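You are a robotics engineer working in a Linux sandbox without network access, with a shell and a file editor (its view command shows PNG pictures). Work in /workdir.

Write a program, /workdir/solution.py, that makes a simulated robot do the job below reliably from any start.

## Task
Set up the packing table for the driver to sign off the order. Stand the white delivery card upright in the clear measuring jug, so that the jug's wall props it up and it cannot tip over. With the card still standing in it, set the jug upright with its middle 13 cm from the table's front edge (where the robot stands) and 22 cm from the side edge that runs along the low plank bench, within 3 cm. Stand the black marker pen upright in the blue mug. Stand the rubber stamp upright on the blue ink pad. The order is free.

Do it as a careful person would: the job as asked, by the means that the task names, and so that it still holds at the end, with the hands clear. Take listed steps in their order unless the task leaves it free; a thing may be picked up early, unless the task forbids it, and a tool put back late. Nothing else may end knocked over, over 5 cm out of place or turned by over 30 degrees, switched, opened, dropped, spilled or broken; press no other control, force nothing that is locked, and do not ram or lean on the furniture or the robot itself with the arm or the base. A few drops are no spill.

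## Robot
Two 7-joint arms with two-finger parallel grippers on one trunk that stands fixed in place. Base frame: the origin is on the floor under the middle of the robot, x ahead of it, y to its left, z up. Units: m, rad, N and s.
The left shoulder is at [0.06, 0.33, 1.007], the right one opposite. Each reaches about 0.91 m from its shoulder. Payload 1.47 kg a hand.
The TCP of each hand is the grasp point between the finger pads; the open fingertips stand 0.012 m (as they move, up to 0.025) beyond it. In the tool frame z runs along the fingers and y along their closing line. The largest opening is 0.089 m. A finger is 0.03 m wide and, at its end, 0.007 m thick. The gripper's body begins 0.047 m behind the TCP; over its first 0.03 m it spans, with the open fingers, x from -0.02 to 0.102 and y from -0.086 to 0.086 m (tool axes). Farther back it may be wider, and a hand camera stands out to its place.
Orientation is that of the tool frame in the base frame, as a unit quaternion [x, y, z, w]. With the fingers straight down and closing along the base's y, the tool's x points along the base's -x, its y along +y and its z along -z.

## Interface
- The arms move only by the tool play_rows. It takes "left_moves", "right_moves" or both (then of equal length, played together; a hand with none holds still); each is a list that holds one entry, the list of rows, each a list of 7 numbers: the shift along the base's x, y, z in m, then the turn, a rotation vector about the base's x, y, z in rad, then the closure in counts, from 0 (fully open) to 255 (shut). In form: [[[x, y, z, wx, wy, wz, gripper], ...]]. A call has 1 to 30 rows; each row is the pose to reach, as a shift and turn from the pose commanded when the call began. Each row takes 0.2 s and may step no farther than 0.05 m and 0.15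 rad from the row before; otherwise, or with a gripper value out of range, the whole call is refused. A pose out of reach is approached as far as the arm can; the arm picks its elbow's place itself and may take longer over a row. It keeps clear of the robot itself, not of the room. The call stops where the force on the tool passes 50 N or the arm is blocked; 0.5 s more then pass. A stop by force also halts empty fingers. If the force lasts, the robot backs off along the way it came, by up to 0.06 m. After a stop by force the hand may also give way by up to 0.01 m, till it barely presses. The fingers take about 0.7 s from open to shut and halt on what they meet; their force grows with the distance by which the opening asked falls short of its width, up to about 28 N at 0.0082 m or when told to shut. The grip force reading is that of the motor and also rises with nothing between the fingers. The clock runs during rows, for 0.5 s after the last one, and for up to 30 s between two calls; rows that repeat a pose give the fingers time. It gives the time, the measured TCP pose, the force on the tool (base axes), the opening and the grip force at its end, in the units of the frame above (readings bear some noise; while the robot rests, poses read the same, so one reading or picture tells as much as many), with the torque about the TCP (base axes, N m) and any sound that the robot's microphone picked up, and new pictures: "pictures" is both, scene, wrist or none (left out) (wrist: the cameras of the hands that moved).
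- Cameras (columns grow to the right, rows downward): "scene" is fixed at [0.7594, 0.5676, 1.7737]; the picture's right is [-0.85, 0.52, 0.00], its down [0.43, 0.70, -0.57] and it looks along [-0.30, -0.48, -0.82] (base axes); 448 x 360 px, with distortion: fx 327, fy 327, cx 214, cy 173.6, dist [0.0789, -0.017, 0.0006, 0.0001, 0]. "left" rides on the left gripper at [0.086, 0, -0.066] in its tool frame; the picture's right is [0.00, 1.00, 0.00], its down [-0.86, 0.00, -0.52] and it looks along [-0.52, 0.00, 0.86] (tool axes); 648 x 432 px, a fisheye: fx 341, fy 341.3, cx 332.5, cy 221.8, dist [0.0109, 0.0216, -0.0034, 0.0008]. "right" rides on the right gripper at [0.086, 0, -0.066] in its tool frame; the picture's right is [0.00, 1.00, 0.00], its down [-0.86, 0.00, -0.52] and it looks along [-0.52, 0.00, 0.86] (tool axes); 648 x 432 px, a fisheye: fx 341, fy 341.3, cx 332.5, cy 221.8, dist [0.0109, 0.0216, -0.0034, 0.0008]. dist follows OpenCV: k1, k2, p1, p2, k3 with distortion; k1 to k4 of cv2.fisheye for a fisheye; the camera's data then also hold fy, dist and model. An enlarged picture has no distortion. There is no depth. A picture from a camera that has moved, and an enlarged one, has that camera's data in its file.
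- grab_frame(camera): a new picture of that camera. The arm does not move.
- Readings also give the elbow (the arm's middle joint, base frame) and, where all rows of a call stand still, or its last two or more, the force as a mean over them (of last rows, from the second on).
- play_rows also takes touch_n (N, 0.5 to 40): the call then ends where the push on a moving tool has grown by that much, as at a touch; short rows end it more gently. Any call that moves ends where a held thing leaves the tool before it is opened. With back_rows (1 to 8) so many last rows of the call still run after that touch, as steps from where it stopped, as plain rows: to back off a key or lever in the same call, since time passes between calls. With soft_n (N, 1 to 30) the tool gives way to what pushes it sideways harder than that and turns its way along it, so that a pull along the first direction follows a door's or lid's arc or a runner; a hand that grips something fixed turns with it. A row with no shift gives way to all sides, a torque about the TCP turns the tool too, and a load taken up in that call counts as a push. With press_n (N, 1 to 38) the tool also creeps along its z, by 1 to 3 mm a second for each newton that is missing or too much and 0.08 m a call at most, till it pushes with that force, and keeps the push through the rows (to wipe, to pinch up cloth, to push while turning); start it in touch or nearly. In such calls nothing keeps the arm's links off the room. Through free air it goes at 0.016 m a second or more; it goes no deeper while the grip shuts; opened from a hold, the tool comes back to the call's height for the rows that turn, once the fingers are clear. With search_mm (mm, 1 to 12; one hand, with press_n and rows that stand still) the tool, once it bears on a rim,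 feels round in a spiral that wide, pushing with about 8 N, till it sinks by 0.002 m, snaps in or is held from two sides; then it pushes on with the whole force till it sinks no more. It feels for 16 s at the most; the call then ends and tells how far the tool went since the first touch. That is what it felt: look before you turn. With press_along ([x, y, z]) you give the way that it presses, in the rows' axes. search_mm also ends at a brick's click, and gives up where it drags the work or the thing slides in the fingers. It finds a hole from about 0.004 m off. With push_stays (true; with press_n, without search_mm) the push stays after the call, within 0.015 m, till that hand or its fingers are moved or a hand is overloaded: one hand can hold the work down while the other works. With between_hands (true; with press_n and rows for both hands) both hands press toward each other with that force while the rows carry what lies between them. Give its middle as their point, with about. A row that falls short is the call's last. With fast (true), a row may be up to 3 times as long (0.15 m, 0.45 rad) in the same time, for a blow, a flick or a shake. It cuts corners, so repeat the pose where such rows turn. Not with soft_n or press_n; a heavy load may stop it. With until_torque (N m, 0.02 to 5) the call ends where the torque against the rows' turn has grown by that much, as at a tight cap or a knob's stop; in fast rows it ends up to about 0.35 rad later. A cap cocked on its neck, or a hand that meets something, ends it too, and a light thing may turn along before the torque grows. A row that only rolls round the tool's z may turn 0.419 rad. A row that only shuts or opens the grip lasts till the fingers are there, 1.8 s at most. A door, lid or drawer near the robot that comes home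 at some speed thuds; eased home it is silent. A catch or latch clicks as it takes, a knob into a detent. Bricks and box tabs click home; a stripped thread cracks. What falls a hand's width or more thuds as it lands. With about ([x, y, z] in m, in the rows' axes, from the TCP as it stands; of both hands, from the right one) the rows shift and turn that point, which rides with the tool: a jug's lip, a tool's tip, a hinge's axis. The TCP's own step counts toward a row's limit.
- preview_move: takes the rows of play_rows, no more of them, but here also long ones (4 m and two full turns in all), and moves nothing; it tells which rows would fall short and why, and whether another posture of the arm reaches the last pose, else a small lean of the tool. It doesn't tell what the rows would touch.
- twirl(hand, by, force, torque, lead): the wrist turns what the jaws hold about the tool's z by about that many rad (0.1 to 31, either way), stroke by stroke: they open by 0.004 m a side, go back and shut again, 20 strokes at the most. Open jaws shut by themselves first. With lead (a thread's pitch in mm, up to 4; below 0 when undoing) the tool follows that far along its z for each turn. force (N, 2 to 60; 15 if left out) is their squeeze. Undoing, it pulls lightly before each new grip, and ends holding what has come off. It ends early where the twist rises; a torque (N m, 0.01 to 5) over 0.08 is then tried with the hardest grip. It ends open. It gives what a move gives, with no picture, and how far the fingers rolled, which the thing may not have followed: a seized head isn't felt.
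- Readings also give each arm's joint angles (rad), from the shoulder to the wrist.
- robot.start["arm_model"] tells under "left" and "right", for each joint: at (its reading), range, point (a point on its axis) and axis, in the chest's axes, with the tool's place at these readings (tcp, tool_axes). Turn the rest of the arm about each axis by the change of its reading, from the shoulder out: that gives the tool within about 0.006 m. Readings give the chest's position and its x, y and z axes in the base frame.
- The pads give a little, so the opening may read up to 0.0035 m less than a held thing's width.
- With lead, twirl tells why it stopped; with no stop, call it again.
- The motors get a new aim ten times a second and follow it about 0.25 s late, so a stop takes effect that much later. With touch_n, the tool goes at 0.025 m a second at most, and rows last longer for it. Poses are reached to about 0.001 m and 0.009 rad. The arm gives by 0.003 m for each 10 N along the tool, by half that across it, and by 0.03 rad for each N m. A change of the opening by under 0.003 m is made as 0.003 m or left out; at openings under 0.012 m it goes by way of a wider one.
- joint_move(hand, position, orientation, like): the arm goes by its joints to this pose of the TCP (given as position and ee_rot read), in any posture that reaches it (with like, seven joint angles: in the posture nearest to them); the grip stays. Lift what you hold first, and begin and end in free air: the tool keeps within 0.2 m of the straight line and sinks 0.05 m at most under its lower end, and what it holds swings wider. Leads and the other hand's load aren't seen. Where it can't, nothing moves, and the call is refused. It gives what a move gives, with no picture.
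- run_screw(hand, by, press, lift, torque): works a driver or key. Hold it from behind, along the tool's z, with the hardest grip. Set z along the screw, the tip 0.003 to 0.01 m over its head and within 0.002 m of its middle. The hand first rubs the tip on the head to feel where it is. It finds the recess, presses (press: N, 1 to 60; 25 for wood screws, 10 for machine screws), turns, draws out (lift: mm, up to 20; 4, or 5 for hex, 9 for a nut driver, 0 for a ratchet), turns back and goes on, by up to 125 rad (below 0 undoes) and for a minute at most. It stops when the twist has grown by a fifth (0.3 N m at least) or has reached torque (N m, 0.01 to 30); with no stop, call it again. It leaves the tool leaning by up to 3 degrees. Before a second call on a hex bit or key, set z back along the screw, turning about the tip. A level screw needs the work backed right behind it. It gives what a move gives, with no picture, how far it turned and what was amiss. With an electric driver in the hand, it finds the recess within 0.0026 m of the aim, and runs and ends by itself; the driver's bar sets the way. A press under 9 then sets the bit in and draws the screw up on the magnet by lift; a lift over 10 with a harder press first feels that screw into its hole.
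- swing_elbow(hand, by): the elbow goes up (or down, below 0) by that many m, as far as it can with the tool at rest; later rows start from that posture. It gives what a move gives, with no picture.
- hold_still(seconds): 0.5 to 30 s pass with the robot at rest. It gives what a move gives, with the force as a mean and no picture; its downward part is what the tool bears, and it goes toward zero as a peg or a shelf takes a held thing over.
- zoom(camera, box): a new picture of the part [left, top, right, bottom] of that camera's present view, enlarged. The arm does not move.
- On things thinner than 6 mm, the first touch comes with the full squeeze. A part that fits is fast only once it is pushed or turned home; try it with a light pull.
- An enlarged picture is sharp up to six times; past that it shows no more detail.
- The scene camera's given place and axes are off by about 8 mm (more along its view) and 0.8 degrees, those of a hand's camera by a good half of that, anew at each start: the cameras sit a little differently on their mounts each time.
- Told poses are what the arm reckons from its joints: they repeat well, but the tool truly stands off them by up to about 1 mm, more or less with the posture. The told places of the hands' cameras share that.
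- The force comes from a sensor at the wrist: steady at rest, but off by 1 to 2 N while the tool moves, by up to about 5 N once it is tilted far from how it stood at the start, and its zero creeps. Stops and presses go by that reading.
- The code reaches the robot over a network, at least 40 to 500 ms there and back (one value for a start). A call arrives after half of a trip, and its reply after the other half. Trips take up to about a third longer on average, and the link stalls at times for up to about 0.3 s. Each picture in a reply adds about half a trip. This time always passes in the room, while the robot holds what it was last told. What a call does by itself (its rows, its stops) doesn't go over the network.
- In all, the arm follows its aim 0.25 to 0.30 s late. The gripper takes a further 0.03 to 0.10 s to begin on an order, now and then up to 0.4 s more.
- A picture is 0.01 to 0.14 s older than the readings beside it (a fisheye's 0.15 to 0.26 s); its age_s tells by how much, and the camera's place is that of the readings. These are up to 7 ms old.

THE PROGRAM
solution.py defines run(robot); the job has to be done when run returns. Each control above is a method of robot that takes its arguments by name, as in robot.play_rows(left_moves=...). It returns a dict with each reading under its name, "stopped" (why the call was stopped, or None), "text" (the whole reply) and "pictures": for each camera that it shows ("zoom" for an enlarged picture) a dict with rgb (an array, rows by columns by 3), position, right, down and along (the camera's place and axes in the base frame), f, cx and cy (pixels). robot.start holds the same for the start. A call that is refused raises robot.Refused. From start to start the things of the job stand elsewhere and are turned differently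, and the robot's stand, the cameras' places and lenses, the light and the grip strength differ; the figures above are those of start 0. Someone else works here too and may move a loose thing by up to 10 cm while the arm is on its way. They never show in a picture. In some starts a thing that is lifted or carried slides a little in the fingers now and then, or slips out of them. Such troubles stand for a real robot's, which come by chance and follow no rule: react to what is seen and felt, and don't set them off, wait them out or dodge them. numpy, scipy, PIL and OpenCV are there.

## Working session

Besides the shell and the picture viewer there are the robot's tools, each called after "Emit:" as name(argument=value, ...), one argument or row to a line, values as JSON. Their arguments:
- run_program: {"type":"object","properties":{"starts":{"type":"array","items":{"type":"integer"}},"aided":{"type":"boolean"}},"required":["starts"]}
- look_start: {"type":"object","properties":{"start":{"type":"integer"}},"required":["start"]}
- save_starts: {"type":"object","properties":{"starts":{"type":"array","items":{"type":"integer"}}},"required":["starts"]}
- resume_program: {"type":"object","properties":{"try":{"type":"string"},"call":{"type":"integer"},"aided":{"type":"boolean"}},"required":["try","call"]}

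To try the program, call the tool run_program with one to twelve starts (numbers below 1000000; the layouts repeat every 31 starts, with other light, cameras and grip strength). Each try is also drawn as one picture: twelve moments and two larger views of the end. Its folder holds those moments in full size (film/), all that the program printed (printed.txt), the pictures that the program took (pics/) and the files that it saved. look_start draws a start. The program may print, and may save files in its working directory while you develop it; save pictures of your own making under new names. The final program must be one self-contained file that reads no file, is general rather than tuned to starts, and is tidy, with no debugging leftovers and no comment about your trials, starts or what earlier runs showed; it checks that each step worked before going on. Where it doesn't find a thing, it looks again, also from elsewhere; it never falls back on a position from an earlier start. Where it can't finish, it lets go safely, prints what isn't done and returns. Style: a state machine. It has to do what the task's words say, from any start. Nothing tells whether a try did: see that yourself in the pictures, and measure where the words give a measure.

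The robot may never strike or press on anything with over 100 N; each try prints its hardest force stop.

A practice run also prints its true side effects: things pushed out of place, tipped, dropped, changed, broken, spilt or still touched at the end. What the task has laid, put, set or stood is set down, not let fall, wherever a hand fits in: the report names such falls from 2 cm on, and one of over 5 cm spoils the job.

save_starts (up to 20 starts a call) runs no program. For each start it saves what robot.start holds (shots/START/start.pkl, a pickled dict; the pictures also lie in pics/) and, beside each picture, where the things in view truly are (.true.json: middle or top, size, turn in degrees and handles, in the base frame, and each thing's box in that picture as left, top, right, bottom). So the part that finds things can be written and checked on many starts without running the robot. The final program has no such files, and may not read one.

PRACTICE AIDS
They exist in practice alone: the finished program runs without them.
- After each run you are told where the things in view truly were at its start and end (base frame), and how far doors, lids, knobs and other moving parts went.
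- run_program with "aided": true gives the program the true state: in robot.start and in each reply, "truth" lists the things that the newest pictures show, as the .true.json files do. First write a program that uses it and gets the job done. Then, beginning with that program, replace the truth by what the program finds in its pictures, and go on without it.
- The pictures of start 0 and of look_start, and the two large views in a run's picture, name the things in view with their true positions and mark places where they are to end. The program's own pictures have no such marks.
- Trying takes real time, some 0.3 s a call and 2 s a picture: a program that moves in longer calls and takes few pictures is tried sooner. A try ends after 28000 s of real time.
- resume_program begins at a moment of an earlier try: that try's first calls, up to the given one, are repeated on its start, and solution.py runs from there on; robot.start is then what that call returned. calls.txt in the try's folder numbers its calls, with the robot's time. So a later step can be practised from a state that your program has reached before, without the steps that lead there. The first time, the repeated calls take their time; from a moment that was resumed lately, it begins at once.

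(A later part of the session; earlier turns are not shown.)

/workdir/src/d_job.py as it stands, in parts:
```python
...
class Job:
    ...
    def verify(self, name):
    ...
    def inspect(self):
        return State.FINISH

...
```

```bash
        costs = [0.25 * abs(azimuth - azimuths[0]) + 0.6 * abs(slant - slants[0]) + 2 * length
                 for azimuth, slant, length in options]
        index = best_plan(arm.slack(poses), gap - 0.02, costs)
        if index is None:
            raise Setback(f"the {arm.side} camera cannot be brought into place")
        self.travel(arm, poses[index, 0])

    def look_down(self, arm, target, distance=0.28, swing=0.0, slant=0.0):
        """Brings the camera over a target, as nearly straight above it as the arm allows."""
        azimuth = bearing(target - arm.shoulder) + swing
        self.face(arm, target, distance, azimuth + radians([0, -25, 25, -50, 50]),
                  slant + radians([0, 10, 20, 30, 40]))

    def sweep(self, swing=0.0):
        """Pictures of the whole work area from both hands."""
        views = []
        for arm, places in ((self.right, (0.12, 0.37, 0.62)), (self.left, (0.68, 0.9, 1.1))):
            self.work_with(arm)
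            if arm.load:
                continue
            arm.opening = OPEN
            for y, twist in zip(places, (-0.5, 0.0, 0.5)):
                self.look_down(arm, self.room.on_table(0.13, y)[:3, 3], 0.38, twist + swing)
                views.append(arm.view())
        return views

    def locate(self, name, arm=None):
        """Finds a thing afresh: where it was, then from other sides, then all over the work area."""
        for swing, slant, distance in ((0, 0, 0.28), (0.8, 0.15, 0.36), (-0.8, 0.15, 0.36)):
            if name not in self.room.things:
                break
            target = placed(self.room.things[name], [0, 0, 0.06 if name in ("jug", "mug") else 0])
            eyes = arm or self.nearest_arm(name)
            self.work_with(eyes)
            eyes.opening = OPEN
            self.look_down(eyes, target, distance, swing, slant)
            found = self.find(name, [eyes.view(target, 0.5 * distance)], target, 0.13)
            if found is not None:
                self.room.things[name] = found
                return found
        self.room.things.pop(name, None)
        for swing in (0.0, 0.4):
            found = self.find(name, self.sweep(swing))
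            if found is not None:
                self.room.things[name] = found
                return found
        raise Setback(f"the {name} is not to be seen")

    def confirm(self, arm, name, tolerance=0.008):
        """Makes sure, from where the hand is, that a thing is still where it was seen."""
        before = self.room.things[name]
        now = self.refit(name, [arm.view()], before)
        if now is None or norm(now[:3, 3] - before[:3, 3]) > tolerance:
            raise Setback(f"the {name} is no longer where it was")
        return now

    # ---- taking and letting go

    def take(self, arm, name, approach, grasp, opening, check=True):
        """Comes in on the grasp with a light touch, looks once more and closes the fingers."""
        arm.opening = opening
        self.travel(arm, approach)
        arm.move(grasp, speed=0.3, touch_n=3.0)
        if check:
            self.confirm(arm, name)
        arm.grip(0.0)
        least, most = GRIP_WIDTHS[name]
        if not least < arm.width < most:
            arm.grip(opening)
            raise Setback(f"the fingers did not close on the {name}")
        arm.load, arm.hold, arm.origin = name, inv(grasp) @ self.room.things.pop(name), arm.pose

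    def let_go(self, arm, opening):
        name, arm.load = arm.load, None
        self.room.things[name] = arm.pose @ arm.hold
        arm.grip(opening)

    def withdraw(self, arm, distance=0.07):
        arm.glide(backed(arm.pose, distance), speed=0.5)

    def set_down(self, arm, goal):
        """Lowers the load onto its place, by touch for the last bit."""
        arm.move(shifted(goal, UP * 0.008), speed=0.3, touch_n=3.0)
        if not arm.lower(0.022):
            raise Setback(f"the {arm.load} found no footing")

    # ---- states

    def survey(self):
        """Finds the table, tunes the cameras on its top and finds the things."""
        views = [View(self.robot.start["pictures"][arm.side], arm) for arm in (self.left, self.right)]
        self.room.table = self.find_table(views)
        above = self.sweep()
        self.calibrate(views + above)
        self.room.table = self.find_table(above)
        for name in PRISMS:
            found = self.find(name, above)
            if found is not None:
                self.room.things[name] = found
        return State.CHOOSE

    def choose(self):
        """Begins the first part of the job that is neither done nor given up."""
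        for self.task, (state, _) in TASKS.items():
            if self.task not in self.done and self.attempts[self.task] < ATTEMPTS:
                self.attempts[self.task] += 1
                self.strokes = 0
                return state
        self.task = None
        return State.INSPECT

    def slide_card(self):
        """One stroke with the fingertips: turns the card end-on to the front edge, or slides it part way over."""
        arm, room = self.right, self.room
        card = self.locate("card", arm)
        local = inv(room.table) @ card
        if abs(wrap(bearing(local[:3, 0]) - CARD_ANGLE)) > pi / 2:
            card = room.things["card"] = card @ planar(0, 0, pi)
            local = inv(room.table) @ card
        askew = abs(bearing(local[:3, 0]) - CARD_ANGLE) > radians(13)
        if not askew and abs(local[0, 3] - CARD_INSET) < 0.008 and self.card_grasp(card) is not None:
            return State.PICK_CARD
        self.strokes += 1
        if self.strokes > 6:
            raise Setback("the card does not follow the fingers")
        opening, start, goal = self.card_stroke(card, askew)
        arm.opening = opening
        self.travel(arm, shifted(start, UP * 0.05))
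        arm.move(shifted(start, UP * 0.008), speed=0.3, touch_n=3.0)
        if not arm.lower(0.02):
            raise Setback("the fingertips did not reach the card")
        card = self.confirm(arm, "card")
        room.table[2, 3] += arm.pose[2, 3] - start[2, 3] - 0.0005
        press = dict(press_n=9.0, press_along=[0, 0, -1])
        arm.play([arm.pose] * 5, **press)
        motion = goal @ inv(card)
        motion[2, 3] = 0
        arm.glide(*[step @ inv(card) @ arm.pose for step in line(card, motion @ card, 5)[1:]], speed=0.2, settle=5,
                  **press)
        room.things["card"] = goal
        arm.move(shifted(arm.pose, UP * 0.05), speed=0.4)
        return State.SLIDE_CARD

    def card_stroke(self, card, askew):
        """The opening and the tool pose for a stroke on the card, and the card's pose after it."""
        arm, room = self.right, self.room
        angle = bearing((inv(room.table) @ card)[:3, 0])
        places = room.spot(arm.shoulder)[1] + np.array([0.08, 0.05, 0.11, 0.02, 0.14, 0.17])
        out = (0.04, 0.025, CARD_INSET, angle, [0, pi, pi / 2, -pi / 2])
        turning = (OPEN, 0.0, 0.08, CARD_ANGLE, [pi / 2, -pi / 2])
        dragging = (0.03, 0.0, 0.08, angle, radians(np.arange(0, 360, 45)))
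        for opening, offset, inset, final, sides in ([turning, dragging] if askew else [out, dragging]):
            ways, sweeps, goals, costs = [], [], [], []
            for (rank, y), side, tilt in product(enumerate(places), sides, [0.0, 0.35]):
                goal = room.on_table(inset, y, final, CARD_THICKNESS / 2)
                axes = aim(side, tilt)
                corner = axes @ [-0.015 * (tilt > 0), 0, tip_length(opening)]
                touch = pose([offset, 0, CARD_THICKNESS / 2] - corner, axes)
                steps = np.array(line(card, goal, 6))
                length, twist = apart(card, goal)
                ways.append([shifted(steps[0] @ touch, UP * 0.05), *(steps @ touch)])
                sweeps.append(placed(steps[1:], BODIES["card"]))
                goals.append(goal)
                costs.append(0.03 * rank + tilt + 0.2 * abs(np.sin(side)) + 4 * max(0, 0.1 * twist - length)
                             + (length if final == angle else 0))
            gap = np.minimum(room.hand_gap(ways, opening, ["card"]),
                             room.things_gap(np.array(sweeps), ["card"]).min(1) + 0.01)
            index = best_plan(arm.slack(ways), gap, costs)
            if index is not None:
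                return opening, ways[index][1], goals[index]
        raise Setback("no room to slide the card")

    def card_grasp(self, card):
        """A level grasp on the card's overhanging end from which it can also be stood in the jug."""
        arm, room = self.right, self.room
        grasps, ways, costs = [], [], []
        for slant, offset in product(radians([20, 30, 40]), [0.0, 0.012]):
            fingers, camera = heading(-slant), heading(-slant - pi / 2)
            tips = np.array([CARD_BITE - CARD_LENGTH / 2, -offset, 0.0005])
            local = pose(tips - tip_length(0) * fingers, np.column_stack([camera, np.cross(fingers, camera), fingers]))
            for goal, cost in self.card_stands(arm, inv(local)):
                grasps.append([shifted(card @ local, -0.055 * card[:3, 0]), card @ local])
                ways.append([shifted(goal, UP * JUG_HEIGHT * 1.1), goal])
                costs.append(cost + 0.3 * abs(slant - radians(25)))
        blades = placed(np.array(grasps)[:, 1], hand_points(0.0)[0])
        gap = np.min([room.hand_gap(grasps, 0.035, ["card"]), room.table_gap(blades) + 0.01,
                      room.hand_gap(ways, 0.012, ["card"], "jug") + 0.005], axis=0)
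        index = best_plan(np.minimum(arm.slack(grasps), arm.slack(ways)), gap, costs, 0.007)
        return None if index is None else grasps[index]

    def card_stands(self, arm, hold):
        """Tool poses that stand the held card in the jug, just off its middle and leaning outward, with costs."""
        jug = self.room.things["jug"]
        outward = bearing(jug[:3, 3] - arm.shoulder)
        for swing, side in product(radians(np.arange(-75, 76, 15)), [1, -1]):
            lean = leaning(jug, 0.009, outward + swing + side * pi / 2, radians(4), JUG_FLOOR, CARD_LENGTH)
            goals = [lean @ pose(axes=turn(flip)) @ inv(hold) for flip in ([0, 0, pi], [0, pi, 0])]
            yield max(goals, key=lambda goal: goal[:3, 2] @ heading(outward + swing)), 0.2 * abs(swing)

    def pick_card(self):
        """Takes the card by its faces and lifts it in over the table."""
        arm = self.right
        approach, grasp = self.card_grasp(self.room.things["card"])
        self.take(arm, "card", approach, grasp, 0.035, check=False)
        inward = 0.06 * self.room.table[:3, 0]
        arm.move(shifted(arm.pose, UP * 0.012), shifted(arm.pose, UP * 0.07 + inward / 2), speed=0.4)
        return State.STAND_CARD

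    def insert(self, vessel, stands, height, opening):
        """Lowers the held thing into a vessel while the other hand's camera watches both, and lets go."""
        arm, room = self.arm, self.room
        watcher, name = self.other(arm), arm.load
        goal, rise = None, height + 0.02
        for _ in range(5):
            goals, costs = zip(*stands(arm, arm.hold))
            ways = [[shifted(goal, UP * rise), goal] for goal in goals]
            costs = np.add(costs, [0 if goal is None else apart(goal, option)[1] for option in goals])
            index = best_plan(arm.slack(ways), room.hand_gap(ways, opening, hollow=vessel) + 0.005, costs)
            if index is None:
                raise Setback(f"the {name} cannot be brought into the {vessel}")
            above, goal = ways[index]
            if apart(arm.pose, above)[0] < 0.004 and apart(arm.pose, above)[1] < 0.04:
                arm.move(shifted(goal, UP * (height - 0.035)), speed=0.3, touch_n=2.0)
                if self.watch(watcher, arm, vessel, move=False) < 0.007:
                    break
                arm.move(above, speed=0.4)
            else:
                self.travel(arm, above)
                self.watch(watcher, arm, vessel)
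        else:
            raise Setback(f"the {name} does not line up with the {vessel}")
        self.set_down(arm, goal)
        self.let_go(arm, opening)
        arm.glide(backed(arm.pose, 0.035), shifted(backed(arm.pose, 0.045), UP * 0.05), speed=0.3)

    def watch(self, watcher, arm, vessel, move=True):
        """Measures how the load sits in the fingers and where the vessel stands. Returns the larger change."""
        room = self.room
        before, held = room.things[vessel], arm.pose @ arm.hold
        target = (held[:3, 3] + before[:3, 3] + 0.06 * UP) / 2
        if move:
            across = arm.pose[:3, 1] * np.sign(arm.pose[:3, 1] @ (target - watcher.shoulder))
            watcher.opening = OPEN
            self.face(watcher, target, 0.3, bearing(across) + radians([0, -20, 20, -40, 40]), radians([50, 40, 60]))
        view = watcher.view(target, 0.17)
        now = self.find(vessel, [view], before[:3, 3], 0.12)
        hold = self.find_held(arm, [view])
        if now is None or hold is None:
            raise Setback(f"the {vessel if now is None else arm.load} is not to be seen")
        slid = norm(placed(hold, BODIES[arm.load]) - placed(arm.hold, BODIES[arm.load]), axis=1).max()
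        room.things[vessel], arm.hold = now, hold
        return max(slid, norm(now[:3, 3] - before[:3, 3]))

    def stand_card(self):
        self.insert("jug", self.card_stands, JUG_HEIGHT, 0.012)
        return self.verify("card")

    def pick_jug(self):
        """Takes the jug by its handle."""
        arm, room = self.right, self.room
        jug = self.locate("jug", arm)
        ways, costs = [], []
        for tilt, roll, (goal, cost) in product(radians([0, 15, 30, 45, 60]), [0, pi], list(self.jug_places(jug))):
            local = pose(JUG_HANDLE, aim(pi, tilt, roll))
            ways.append([backed(jug @ local, 0.06), *(np.array(line(jug, goal, 4)) @ local),
                         backed(goal @ local, 0.06)])
            costs.append(cost + 0.3 * abs(tilt - radians(35)) + 0.1 * roll)
        index = best_plan(arm.slack(ways), room.hand_gap(ways, 0.055, ["jug", "card"]), costs)
        if index is None:
            raise Setback("the jug's handle is out of reach")
        self.take(arm, "jug", *ways[index][:2], 0.055)
        room.things.pop("card", None)
        self.goal = ways[index][-2] @ arm.hold
        arm.move(shifted(arm.pose, UP * 0.012), speed=0.2)
        return State.SET_JUG

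    def jug_places(self, jug):
        """Poses of the jug at its place with its handle turned in steps, with costs."""
        angle = bearing((inv(self.room.table) @ jug)[:3, 0])
        for twist in radians(np.arange(-90, 91, 15)):
            yield self.room.on_table(*JUG_PLACE, angle + twist) @ pose([-0.005, 0, 0]), 0.15 * abs(twist)

    def put(self, opening):
        """Carries the load upright to its goal, allows for how it has slid in the fingers and sets it down."""
        arm = self.arm
        self.travel(arm, shifted(self.goal, UP * 0.012) @ inv(arm.hold), level=True)
        hold = self.find_held(arm, [arm.view()])
        if hold is not None:
            arm.hold = hold
        self.set_down(arm, self.goal @ inv(arm.hold))
        self.let_go(arm, opening)
        self.withdraw(arm)

    def set_jug(self):
        self.put(0.055)
        return self.verify("jug")

    def pick_stamp(self):
        """Takes the stamp by its knob."""
        room = self.room
        pad = self.locate("pad")
        stamp = self.locate("stamp")
        arm = self.nearest_arm("stamp", "pad")
        self.work_with(arm)
        ways, costs = [], []
        for side, tilt, flip in product(radians(np.arange(0, 360, 30)), radians([0, 20, 40]), [0, pi]):
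            local = pose([0, 0, KNOB_HEIGHT], aim(side, tilt)) @ pose([0, 0, -0.004])
            goal = pad @ planar(0, 0, flip)
            ways.append([backed(stamp @ local, 0.06), *(np.array(line(stamp, goal, 4)) @ local),
                         backed(goal @ local, 0.06)])
            costs.append(0.3 * tilt + 0.1 * apart(stamp, goal)[1] + 0.25 * abs(np.sin(side)))
        ways = np.array(ways)
        index = best_plan(arm.slack(ways), room.hand_gap(ways[:, [0, 1, -2, -1]], 0.06, ["stamp"]), costs)
        if index is None:
            raise Setback("the stamp's knob is out of reach")
        self.take(arm, "stamp", *ways[index][:2], 0.06)
        self.goal = ways[index][-2] @ arm.hold
        arm.move(shifted(arm.pose, UP * 0.012), speed=0.2)
        return State.SET_STAMP

    def set_stamp(self):
        self.put(0.06)
        return self.verify("stamp")

    def pen_stands(self, arm, hold):
        """Tool poses that stand the held pen in the mug, just off its middle and leaning outward, with costs."""
        mug = self.room.things["mug"]
        outward = bearing(mug[:3, 3] - arm.shoulder)
        cap_down = placed(inv(hold), [0, 0, 0])[0] < 0
        for swing in radians(np.arange(-100, 101, 20)):
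            lean = leaning(mug, 0.008, outward + swing + pi, radians(5), MUG_FLOOR, PEN_LENGTH)
            goals = [lean @ pose(axes=turn([spin, 0, 0]) @ turn(UP * pi * cap_down)) @ inv(hold) for spin in (0, pi)]
            yield max(goals, key=lambda goal: goal[:3, 2] @ heading(outward + swing)), 0.3 * abs(swing)

    def pick_pen(self):
        """Takes the pen near one end with the fingers slanted along it, so that they slant the other way at the mug."""
        room = self.room
        self.locate("mug")
        pen = self.locate("pen")
        plans = []
        for arm, end, tilt in product([self.left, self.right], [0, pi], radians([45, 30, 15])):
            axes = aim(end + pi, tilt)
            corner = heading(end) * PEN_BITE + UP * (0.0015 - PEN_RADIUS)
            local = pose(corner - axes @ [-0.015, 0, tip_length(2 * PEN_RADIUS)], axes)
            goals, costs = zip(*self.pen_stands(arm, inv(local)))
            ways = [[shifted(goal, UP * (MUG_HEIGHT + 0.02)), goal] for goal in goals]
            grasp = [[shifted(pen @ local, UP * 0.05), pen @ local]]
            slack = np.minimum(arm.slack(grasp), arm.slack(ways))
            gap = np.minimum(room.hand_gap(grasp, 0.045, ["pen"]), room.hand_gap(ways, 0.04, ["pen"], "mug") + 0.005)
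            extra = 0.05 * end + 0.5 * (radians(45) - tilt) + 0.3 * (arm is not self.nearest_arm("mug"))
            plans += [(a, b, c + extra, arm, grasp[0]) for a, b, c in zip(slack, gap, costs)]
        index = best_plan(*np.array([plan[:3] for plan in plans]).T)
        if index is None:
            raise Setback("the pen is out of reach")
        arm, grasp = plans[index][3:]
        self.work_with(arm)
        self.take(arm, "pen", *grasp, 0.045)
        arm.move(shifted(arm.pose, UP * 0.025), speed=0.3)
        return State.STAND_PEN

    def stand_pen(self):
        self.insert("mug", self.pen_stands, MUG_HEIGHT, 0.04)
        return self.verify("pen")

    def verify(self, name):
        self.work_with(self.arm)
        target = self.room.things[name][:3, 3]
        self.arm.opening = OPEN
        self.look_down(self.arm, target + UP * 0.04, 0.28, slant=0.2)
        self.arm.view(target + UP * 0.04, 0.14)
        self.done.add(name)
        return State.CHOOSE

    def recover(self):
        """Puts back whatever a hand still holds and draws the hands clear."""
        for arm in (self.arm, self.other(self.arm)):
            if arm.load:
                arm.glide(shifted(arm.pose, UP * 0.1), speed=0.4)
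                self.travel(arm, shifted(arm.origin, UP * 0.03), level=arm.load in ("jug", "stamp"))
                arm.lower(0.035)
                self.let_go(arm, arm.width + 0.03)
            if arm is self.arm:
                arm.grip(max(arm.opening, 0.035))
                self.withdraw(arm)
        return State.CHOOSE

    def inspect(self):
        return State.FINISH

    def finish(self):
        self.park(self.left)
        self.park(self.right)
        for name, (_, wanted) in TASKS.items():
            if name not in self.done:
                print("Not done:", wanted)


CARD_ANGLE, CARD_INSET, CARD_BITE = radians(-10), 0.021, 0.021
PEN_BITE = 0.04


def run(robot):
    Job(robot).run()
E
cat > src/z_debug.py <<'E'


# ======== DEBUG (dev only)
import json as _json, sys as _sys, time as _time, builtins as _b
np.set_printoptions(precision=3, suppress=True, linewidth=200)
_f = open('log.txt', 'w'); _vf = open('views.jsonl', 'w')
def log(*a):
    _f.write(' '.join(map(str, a)) + '\n'); _f.flush()
def print(*a):
    _b.print(*a); log('PRINT', *a)
_N = {'delivery card': 'card', 'measuring jug': 'jug', 'marker pen': 'pen', 'mug': 'mug', 'rubber stamp': 'stamp', 'ink pad': 'pad', 'packing table front': 'table'}
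class _Log:
    def __init__(s, robot):
        s.r = robot; s.start = robot.start; s.Refused = robot.Refused; s.T = {}; s.n = 0; s.job = None; s.note(robot.start)
    def note(s, r):
        for t in r.get('truth', []):
            n = _N.get(t['name'])
            if not n or (n == 'pad' and 'centre' in t): continue
            o = s.T.get(n); s.T[n] = t; k = 'centre' if 'centre' in t else 'top'
            if o and (np.abs(np.subtract(o[k], t[k])).max() > .0015 or abs(o.get('yaw', 0) - t.get('yaw', 0)) > 1 or o.get('tilt') != t.get('tilt')):
                log('      *', n, t[k], t.get('yaw'), t.get('tilt'), t.get('foot_top_z'))
    def __getattr__(s, name):
        def f(**k):
            r = getattr(s.r, name)(**k); s.n += 1
            fr, st = _sys._getframe(1), []
            while fr: st.append(fr.f_code.co_name); fr = fr.f_back
            st = '/'.join(x for x in st[::-1] if x not in ('run', '<module>', '_run_code', '_run_module_as_main', 'run_path', '_run_module_code', 'play', 'glide', 'view', 'f', 'g'))
            if name in ('play_rows', 'joint_move'):
                h = k.get('hand') or ('left' if 'left_moves' in k else 'right')
                extra = [x[:150] for x in r['text'].split('\n') if not x.startswith(('left', 'right', 'chest', 'clock', 'stopped'))]
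                log(s.n, r['clock'], h[0], r[h + '_position'], 'w', r[h + '_gripper_width'], 'F', r[h + '_ft_force'], st,
                    (r['stopped'] or '').replace('the force on the tool changed by as much as was asked; the commanded pose now lies where the tool stands', 'TOUCH')[:150], extra or '')
            s.note(r)
            if name in ('zoom', 'grab_frame'):
                j = s.job; arm = getattr(j, k['camera'])
                d = dict(call=s.n, ctx=st, side=k['camera'], truth=s.T, table=None if j.room.table is None else j.room.table.tolist(), things={a: b.tolist() for a, b in j.room.things.items()},
                         arms={a.side: dict(pose=a.pose.tolist(), width=a.width, load=a.load, hold=None if a.hold is None else a.hold.tolist(), mount=a.mount.tolist()) for a in (j.left, j.right)})
                _vf.write(_json.dumps(d) + '\n'); _vf.flush()
                log(s.n, 'PIC', st)
            return r
        return f
def truth_pose(T, n):
    t = T[n]; c = np.array(t.get('centre', t.get('top'))); y = radians(t['yaw'])
    if n == 'table': return pose(c - [.135, .75, 0])
    c = c - dict(jug=.015, mug=.019).get(n, 0) * heading(y)
    if n in ('jug', 'mug', 'stamp'): c[2] = t['foot_top_z'][0]
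    return pose(c, turn(UP * y))
_bp = best_plan
def best_plan(slack, gap, cost, *a, **k):
    i = _bp(slack, gap, cost, *a, **k); c = _sys._getframe(1).f_code.co_name
    if i is None: log('   plan', c, 'NONE; max slack %.2f, best gap with slack %.3f' % (slack.max(), np.where(slack > .1, gap, -1).max()))
    elif c not in ('travel', 'face') or gap[i] < .012: log('   plan', c, i, 'of', len(gap), 'slack %.2f gap %.3f cost %.2f' % (slack[i], gap[i], cost[i]))
    return i
def run(robot):
    rb = _Log(robot); job = rb.job = Job(rb)
    if USE_TRUTH:
        job.find_table = lambda v: truth_pose(rb.T, 'table')
        job.calibrate = lambda v: None
        job.find = lambda n, v, *a: truth_pose(rb.T, n)
        def refit(n, v, before):
            T = truth_pose(rb.T, n)
            return T @ planar(0, 0, pi) if apart(T, before)[1] > 2 else T
        job.refit = refit
        job.find_held = lambda arm, v: arm.hold
    job.run()
    log('END', {n: (t.get('centre', t.get('top')), t.get('yaw'), t.get('tilt')) for n, t in rb.T.items()}, 'cpu %.0f' % _time.process_time())
E
cat > dev/build.py <<'E'
import sys
mode=sys.argv[1]
s=''.join(open(f'/workdir/src/{p}.py').read() for p in ('a_base','b_vision','c_arm','d_job'))
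open('/workdir/dev/core.py','w').write(s)
if mode!='final': s+=f"\nUSE_TRUTH = {mode=='truth'}\n"+open('/workdir/src/z_debug.py').read()
open('/workdir/solution.py','w').write(s)
compile(s,'solution.py','exec')
E
python3 dev/build.py truth; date
```

```text
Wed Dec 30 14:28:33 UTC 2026
```

Emit:
run_program(
  starts=[2],
  aided=true,
)

```text
start 2: the program ran to its end; ended at 273 s after 118 calls; force stops 0; side effects: none; picture: runs/008_start2/film.png
truly, at the start (base frame, m): delivery card middle [0.596, -0.225, 0.821], turned -104.0 degrees; measuring jug middle [0.62, -0.037, 0.892], turned -90.0 degrees; packing table front top [0.635, 0.2, 0.82], turned -90.0 degrees; marker pen middle [0.548, 0.227, 0.829], turned -108.0 degrees; mug middle [0.656, 0.229, 0.867], turned -74.0 degrees; rubber stamp middle [0.552, 0.555, 0.859], turned 53.0 degrees; ink pad top [0.69, 0.425, 0.834], turned -24.0 degrees
truly, at the end (base frame, m): delivery card middle [0.648, -0.342, 0.885], turned -44.0 degrees; measuring jug middle [0.63, -0.34, 0.892], turned -90.0 degrees; packing table front top [0.635, 0.2, 0.82], turned -90.0 degrees; marker pen middle [0.667, 0.237, 0.892], turned -33.0 degrees; mug middle [0.655, 0.228, 0.867], turned -78.0 degrees; rubber stamp middle [0.69, 0.426, 0.873], turned -24.0 degrees; ink pad top [0.69, 0.425, 0.834], turned -24.0 degrees
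truly, parts that move: green stapler cover turns from 4 (shut) to 125 (open) degrees: 4.5 at the start, 4.5 to 4.5 on the way, 4.5 at the end; green stapler magazine turns from 14 (shut) to 0 (open) degrees: 14 at the start, 14 to 14 on the way, 14 at the end; black stapler magazine turns from 14 (shut) to 0 (open) degrees: 14 at the start, 14 to 14 on the way, 14 at the end; staple drawer slides from 0 (shut) to 300 (open) mm: 0 at the start, 0 to 0 on the way, 0 at the end; black stapler cover turns from 4 (shut) to 125 (open) degrees: 4.5 at the start, 4.5 to 4.5 on the way, 4.5 at the end
SLIDE_CARD: the right hand fell short
SLIDE_CARD: the right hand fell short
```

```bash
cd /workdir
grep -v PIC runs/008_start2/log.txt | grep -v -e '/travel/move *$' | sed -e 's/ F \[[^]]*\]//' -e 's/stopped in row [0-9]* ([a-z]* hand)://' | cut -c1-125 | awk 'NR<=200' | grep -e '\*' -e PRINT -e plan -e END -e 'slide_card/move' -e 'insert/move' | head -60
```

```text
   plan card_stroke 14 of 24 slack 0.79 gap 0.018 cost 0.54
21 48.1 r [0.5953, -0.2253, 0.8427] w 0.0889 slide_card/move  
      * card [0.594, -0.261, 0.821] -143.0 0 [0.82, 0.822]
      * card [0.583, -0.31, 0.821] 174.0 0 [0.82, 0.822]
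28 68.7 r [0.5763, -0.3134, 0.8778] w 0.0889 slide_card/move  
PRINT SLIDE_CARD: the right hand fell short
   plan card_stroke 0 of 48 slack 0.79 gap 0.044 cost 0.09
34 81.8 r [0.6079, -0.315, 0.854] w 0.0403 slide_card/move  
      * card [0.528, -0.261, 0.821] 175.0 0 [0.82, 0.822]
39 91.7 r [0.5458, -0.2525, 0.89] w 0.0407 slide_card/move  
      * card [0.526, -0.26, 0.821] 175.0 0 [0.82, 0.822]
PRINT SLIDE_CARD: the right hand fell short
   plan card_grasp 79 of 132 slack 0.52 gap 0.009 cost 0.08
   plan card_grasp 79 of 132 slack 0.52 gap 0.009 cost 0.08
      * card [0.557, -0.26, 0.892] 175.0 0 [0.89, 0.893]
   plan insert 13 of 22 slack 0.52 gap 0.009 cost 0.05
      * card [0.578, -0.253, 0.987] 108.0 91 [0.93, 1.045]
      * card [0.629, -0.031, 1.052] -51.0 86 [0.989, 1.116]
   plan insert 13 of 22 slack 0.52 gap 0.009 cost 0.05
53 134.7 r [0.6324, -0.0344, 1.0614] w 0.0023 stand_card/insert/move  
      * card [0.63, -0.03, 0.998] -50.0 86 [0.934, 1.061]
      * card [0.63, -0.03, 0.897] -57.0 86 [0.833, 0.96]
      * card [0.63, -0.03, 0.888] -56.0 86 [0.824, 0.952]
      * card [0.633, -0.031, 0.887] -46.0 83 [0.824, 0.95]
      * card [0.638, -0.039, 0.885] -44.0 75 [0.824, 0.947]
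   plan pick_jug 58 of 130 slack 0.92 gap 0.063 cost 0.03
      * card [0.638, -0.038, 0.897] -43.0 75 [0.835, 0.958]
      * jug [0.62, -0.036, 0.904] -90.0 0 [0.831, 0.977]
      * card [0.648, -0.342, 0.896] -43.0 75 [0.834, 0.958]
      * jug [0.63, -0.34, 0.903] -90.0 0 [0.83, 0.976]
      * card [0.648, -0.342, 0.892] -43.0 75 [0.83, 0.954]
      * jug [0.63, -0.339, 0.899] -90.0 0 [0.826, 0.972]
      * card [0.648, -0.342, 0.885] -44.0 75 [0.824, 0.947]
      * jug [0.63, -0.34, 0.893] -90.0 0 [0.82, 0.965]
   plan pick_stamp 0 of 72 slack 0.80 gap 0.043 cost 0.13
      * stamp [0.552, 0.555, 0.87] 53.0 0 [0.831, 0.909]
      * stamp [0.69, 0.425, 0.884] -24.0 0 [0.845, 0.924]
      * stamp [0.69, 0.425, 0.88] -24.0 0 [0.841, 0.92]
      * stamp [0.69, 0.425, 0.873] -24.0 0 [0.834, 0.912]
   plan pick_pen 26 of 132 slack 0.60 gap 0.005 cost 0.37
      * pen [0.548, 0.227, 0.854] -107.0 0 [0.845, 0.863]
   plan insert 4 of 11 slack 0.60 gap 0.005 cost 0.10
      * pen [0.637, 0.239, 1.031] 161.0 93 [0.963, 1.099]
      * pen [0.64, 0.253, 1.011] 150.0 95 [0.943, 1.079]
   plan insert 4 of 11 slack 0.60 gap 0.005 cost 0.10
108 248.8 l [0.6184, 0.2644, 0.9855] w 0.0201 stand_pen/insert/move  
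      * pen [0.64, 0.252, 0.956] 149.0 95 [0.888, 1.024]
      * pen [0.64, 0.253, 0.904] 151.0 95 [0.836, 0.972]
      * pen [0.641, 0.253, 0.901] 153.0 95 [0.833, 0.969]
      * pen [0.646, 0.253, 0.895] 32.0 89 [0.827, 0.963]
      * pen [0.667, 0.237, 0.892] -33.0 72 [0.825, 0.96]
      * mug [0.655, 0.228, 0.867] -78.0 0 [0.82, 0.915]
END {'card': ([0.648, -0.342, 0.885], -44.0, 75), 'jug': ([0.63, -0.34, 0.892], -90.0, 0), 'table': ([0.635, 0.2, 0.82], -90.
```

```bash
cd /workdir && wc -l src/*.py dev/*.py && cat src/a_base.py src/b_vision.py
```

```text
   152 src/a_base.py
    21 src/b_vision.py
   120 src/c_arm.py
   598 src/d_job.py
   121 src/motion0.py
   154 src/proto.py
    70 src/protohead.py
    33 src/test1.py
    66 src/z_debug.py
     7 dev/build.py
   891 dev/core.py
    17 dev/ex1.py
    44 dev/kin.py
    12 dev/mont.py
    16 dev/summ.py
  2322 total
"""Sets up the packing table: card into the jug, jug to its place, stamp onto the ink pad, pen into the mug.

A state machine (Job) drives two arms (Arm). It keeps a model of the table and of the things on it (Room), which it
fills and checks by fitting each thing's outline to the pictures of the hand cameras (View, fit). Poses are 4 x 4
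matrices in the base frame; lengths are in metres and angles in radians.
"""
from enum import Enum, auto
from itertools import combinations, product

import cv2
import numpy as np
from numpy import pi, radians
from numpy.linalg import inv, norm
from scipy.optimize import least_squares
from scipy.spatial.transform import Rotation

# The table's frame has its origin on top, at the corner by the bench (to the robot's right): x runs back from the
# front edge and y along it.
TABLE_HEIGHT = 0.82                  # nominal; measured with the cameras and by touch
JUG_PLACE = np.array([0.13, 0.22])
WORK_AREA = (0.0, 0.15), (0.32, 1.3)   # where loose things are searched for
STOCK_LINE, STOCK_HEIGHT = 0.26, 0.05  # behind this line lie staplers and bagged buns

# A thing's frame lies in the middle of the card and of the pen (x to its cap), on the ink (y to the lid), and under
# the middle of the stamp, the jug and the mug (x to the handle).
CARD_LENGTH, CARD_WIDTH, CARD_THICKNESS = 0.127, 0.076, 0.002
JUG_HEIGHT, JUG_RIM, JUG_BASE, JUG_FLOOR, JUG_SPOUT = 0.145, 0.059, 0.049, 0.005, 0.073
JUG_HANDLE = np.array([0.093, 0.0, 0.125])
PEN_LENGTH, PEN_RADIUS = 0.135, 0.009
MUG_HEIGHT, MUG_RADIUS, MUG_FLOOR = 0.095, 0.039, 0.008
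STAMP_BLOCK, KNOB_HEIGHT, KNOB_RADIUS = (0.062, 0.032, 0.022), 0.062, 0.016
PAD_LENGTH, PAD_WIDTH, PAD_HEIGHT = 0.096, 0.058, 0.014

OPEN = 0.089
CAMERA_PLACE, CAMERA_PITCH = np.array([0.086, 0.0, -0.066]), radians(31.2)
UP = np.array([0.0, 0.0, 1.0])


class Setback(Exception):
    """A step did not go as planned."""


# ---------------------------------------------------------------------------------------------------- geometry

def unit(v):
    v = np.asarray(v, float)
    return v / np.maximum(norm(v, axis=-1, keepdims=True), 1e-9)


def heading(angle):
    return np.stack([np.cos(angle), np.sin(angle), 0.0 * angle], -1)


def bearing(v):
    return np.arctan2(v[1], v[0])


def wrap(angle, period=2 * pi):
    return (angle + period / 2) % period - period / 2


def turn(vector):
    return Rotation.from_rotvec(vector).as_matrix()


def turn_between(a, b):
    return Rotation.from_matrix(b[:3, :3] @ a[:3, :3].T).as_rotvec()


def pose(place=(0, 0, 0), axes=np.eye(3)):
    result = np.eye(4)
    result[:3, :3], result[:3, 3] = axes, place
    return result


def planar(x, y, angle):
    """Poses shifted in the x-y plane and turned about z; takes numbers or arrays."""
    x, y, angle = np.broadcast_arrays(x, y, angle)
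    result = np.tile(np.eye(4), x.shape + (1, 1))
    result[..., :3, 0], result[..., :3, 1] = heading(angle), heading(angle + pi / 2)
    result[..., 0, 3], result[..., 1, 3] = x, y
    return result


def shifted(a, shift):
    return pose(a[:3, 3] + shift, a[:3, :3])


def backed(a, distance):
    """A tool pose drawn back along its fingers."""
    return shifted(a, -distance * a[:3, 2])


def pivoted(a, point, vector):
    return pose(point, turn(vector)) @ pose(-point) @ a


def blend(a, b, share):
    return pose(a[:3, 3] + share * (b[:3, 3] - a[:3, 3]), turn(share * turn_between(a, b)) @ a[:3, :3])


def line(a, b, count):
    return [blend(a, b, share) for share in np.linspace(0, 1, count)]


def apart(a, b):
    return norm(a[:3, 3] - b[:3, 3]), norm(turn_between(a, b))


def placed(poses, points):
    """Points given in the frame of one pose or of many, in the frame that the poses are given in."""
    origin = poses[:3, 3] if poses.ndim == 2 else poses[..., None, :3, 3]
    return np.asarray(points, poses.dtype) @ np.swapaxes(poses[..., :3, :3], -1, -2) + origin


def aim(azimuth, tilt=0.0, roll=0.0):
    """Tool axes with the fingers tilted from straight down toward the azimuth; unrolled, the camera is on top."""
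    return turn(UP * azimuth) @ turn([0, -tilt, 0]) @ np.diag([1.0, -1.0, -1.0]) @ turn(UP * roll)


def lattice(low, high, step=0.02):
    """Points that fill a box, its corners included."""
    ticks = [np.linspace(a, b, int(np.ceil((b - a) / step - 1e-6)) + 1) for a, b in zip(low, high)]
    return np.stack(np.meshgrid(*ticks), -1).reshape(-1, len(ticks))


def ring(radius, height, count=16):
    return radius * heading(np.arange(count) * 2 * pi / count) + height * UP


def tip_length(opening):
    """How far the fingertips stand beyond the TCP; the fingers swing on a parallel linkage."""
    return np.sqrt(0.055 ** 2 - (opening / 2 - 0.009) ** 2) - 0.030


def finger_points(opening):
    """The blade and the linkage of the finger on the tool's +y side."""
    y, z = opening / 2, tip_length(opening)
    blade = lattice([-0.015, y, z - 0.036], [0.015, y + 0.009, z])
    linkage = np.vstack([lattice([-0.017, y + 0.022, z - 0.042], [0.017, y + 0.022, z - 0.042]),
                         lattice([-0.02, y + 0.04, z - 0.085], [0.02, y + 0.04, z - 0.058])])
    return blade, linkage


def hand_points(opening):
    """The hand in the tool frame: its two blades, and all the rest of it with camera and wrist."""
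    blade, linkage = finger_points(opening)
    rest = [linkage, linkage * [1, -1, 1], lattice([-0.02, -0.04, -0.047], [0.02, 0.04, -0.047]),
            lattice([-0.04, -0.055, -0.27], [0.04, 0.055, -0.09], 0.045),
            lattice([0.055, -0.025, -0.1], [0.103, 0.025, -0.047], 0.027)]
    return np.vstack([blade, blade * [1, -1, 1]]), np.vstack(rest)


# ---------------------------------------------------------------------------------------------------- pictures

def pixels(lens, seen):
    """Where points given in a camera's frame fall in its picture."""
    x, y, z = seen[..., 0], seen[..., 1], seen[..., 2]
    if lens.get("model") == "fisheye":
        radius = np.hypot(x, y) + 1e-9
        angle = np.arctan2(radius, z)
        square, (k1, k2, k3, k4) = angle * angle, map(float, lens["dist"])
        scale = angle * (1 + square * (k1 + square * (k2 + square * (k3 + square * k4)))) / radius
    else:
        scale = 1 / np.maximum(z, 1e-3)
    return np.stack([lens["cx"] + lens["f"] * x * scale, lens["cy"] + lens.get("fy", lens["f"]) * y * scale], -1)


class View:
    def __init__(self, picture, arm):
        self.lens, self.arm = picture, arm
        self.told = pose(picture["position"], np.column_stack([picture[key] for key in ("right", "down", "along")]))
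```

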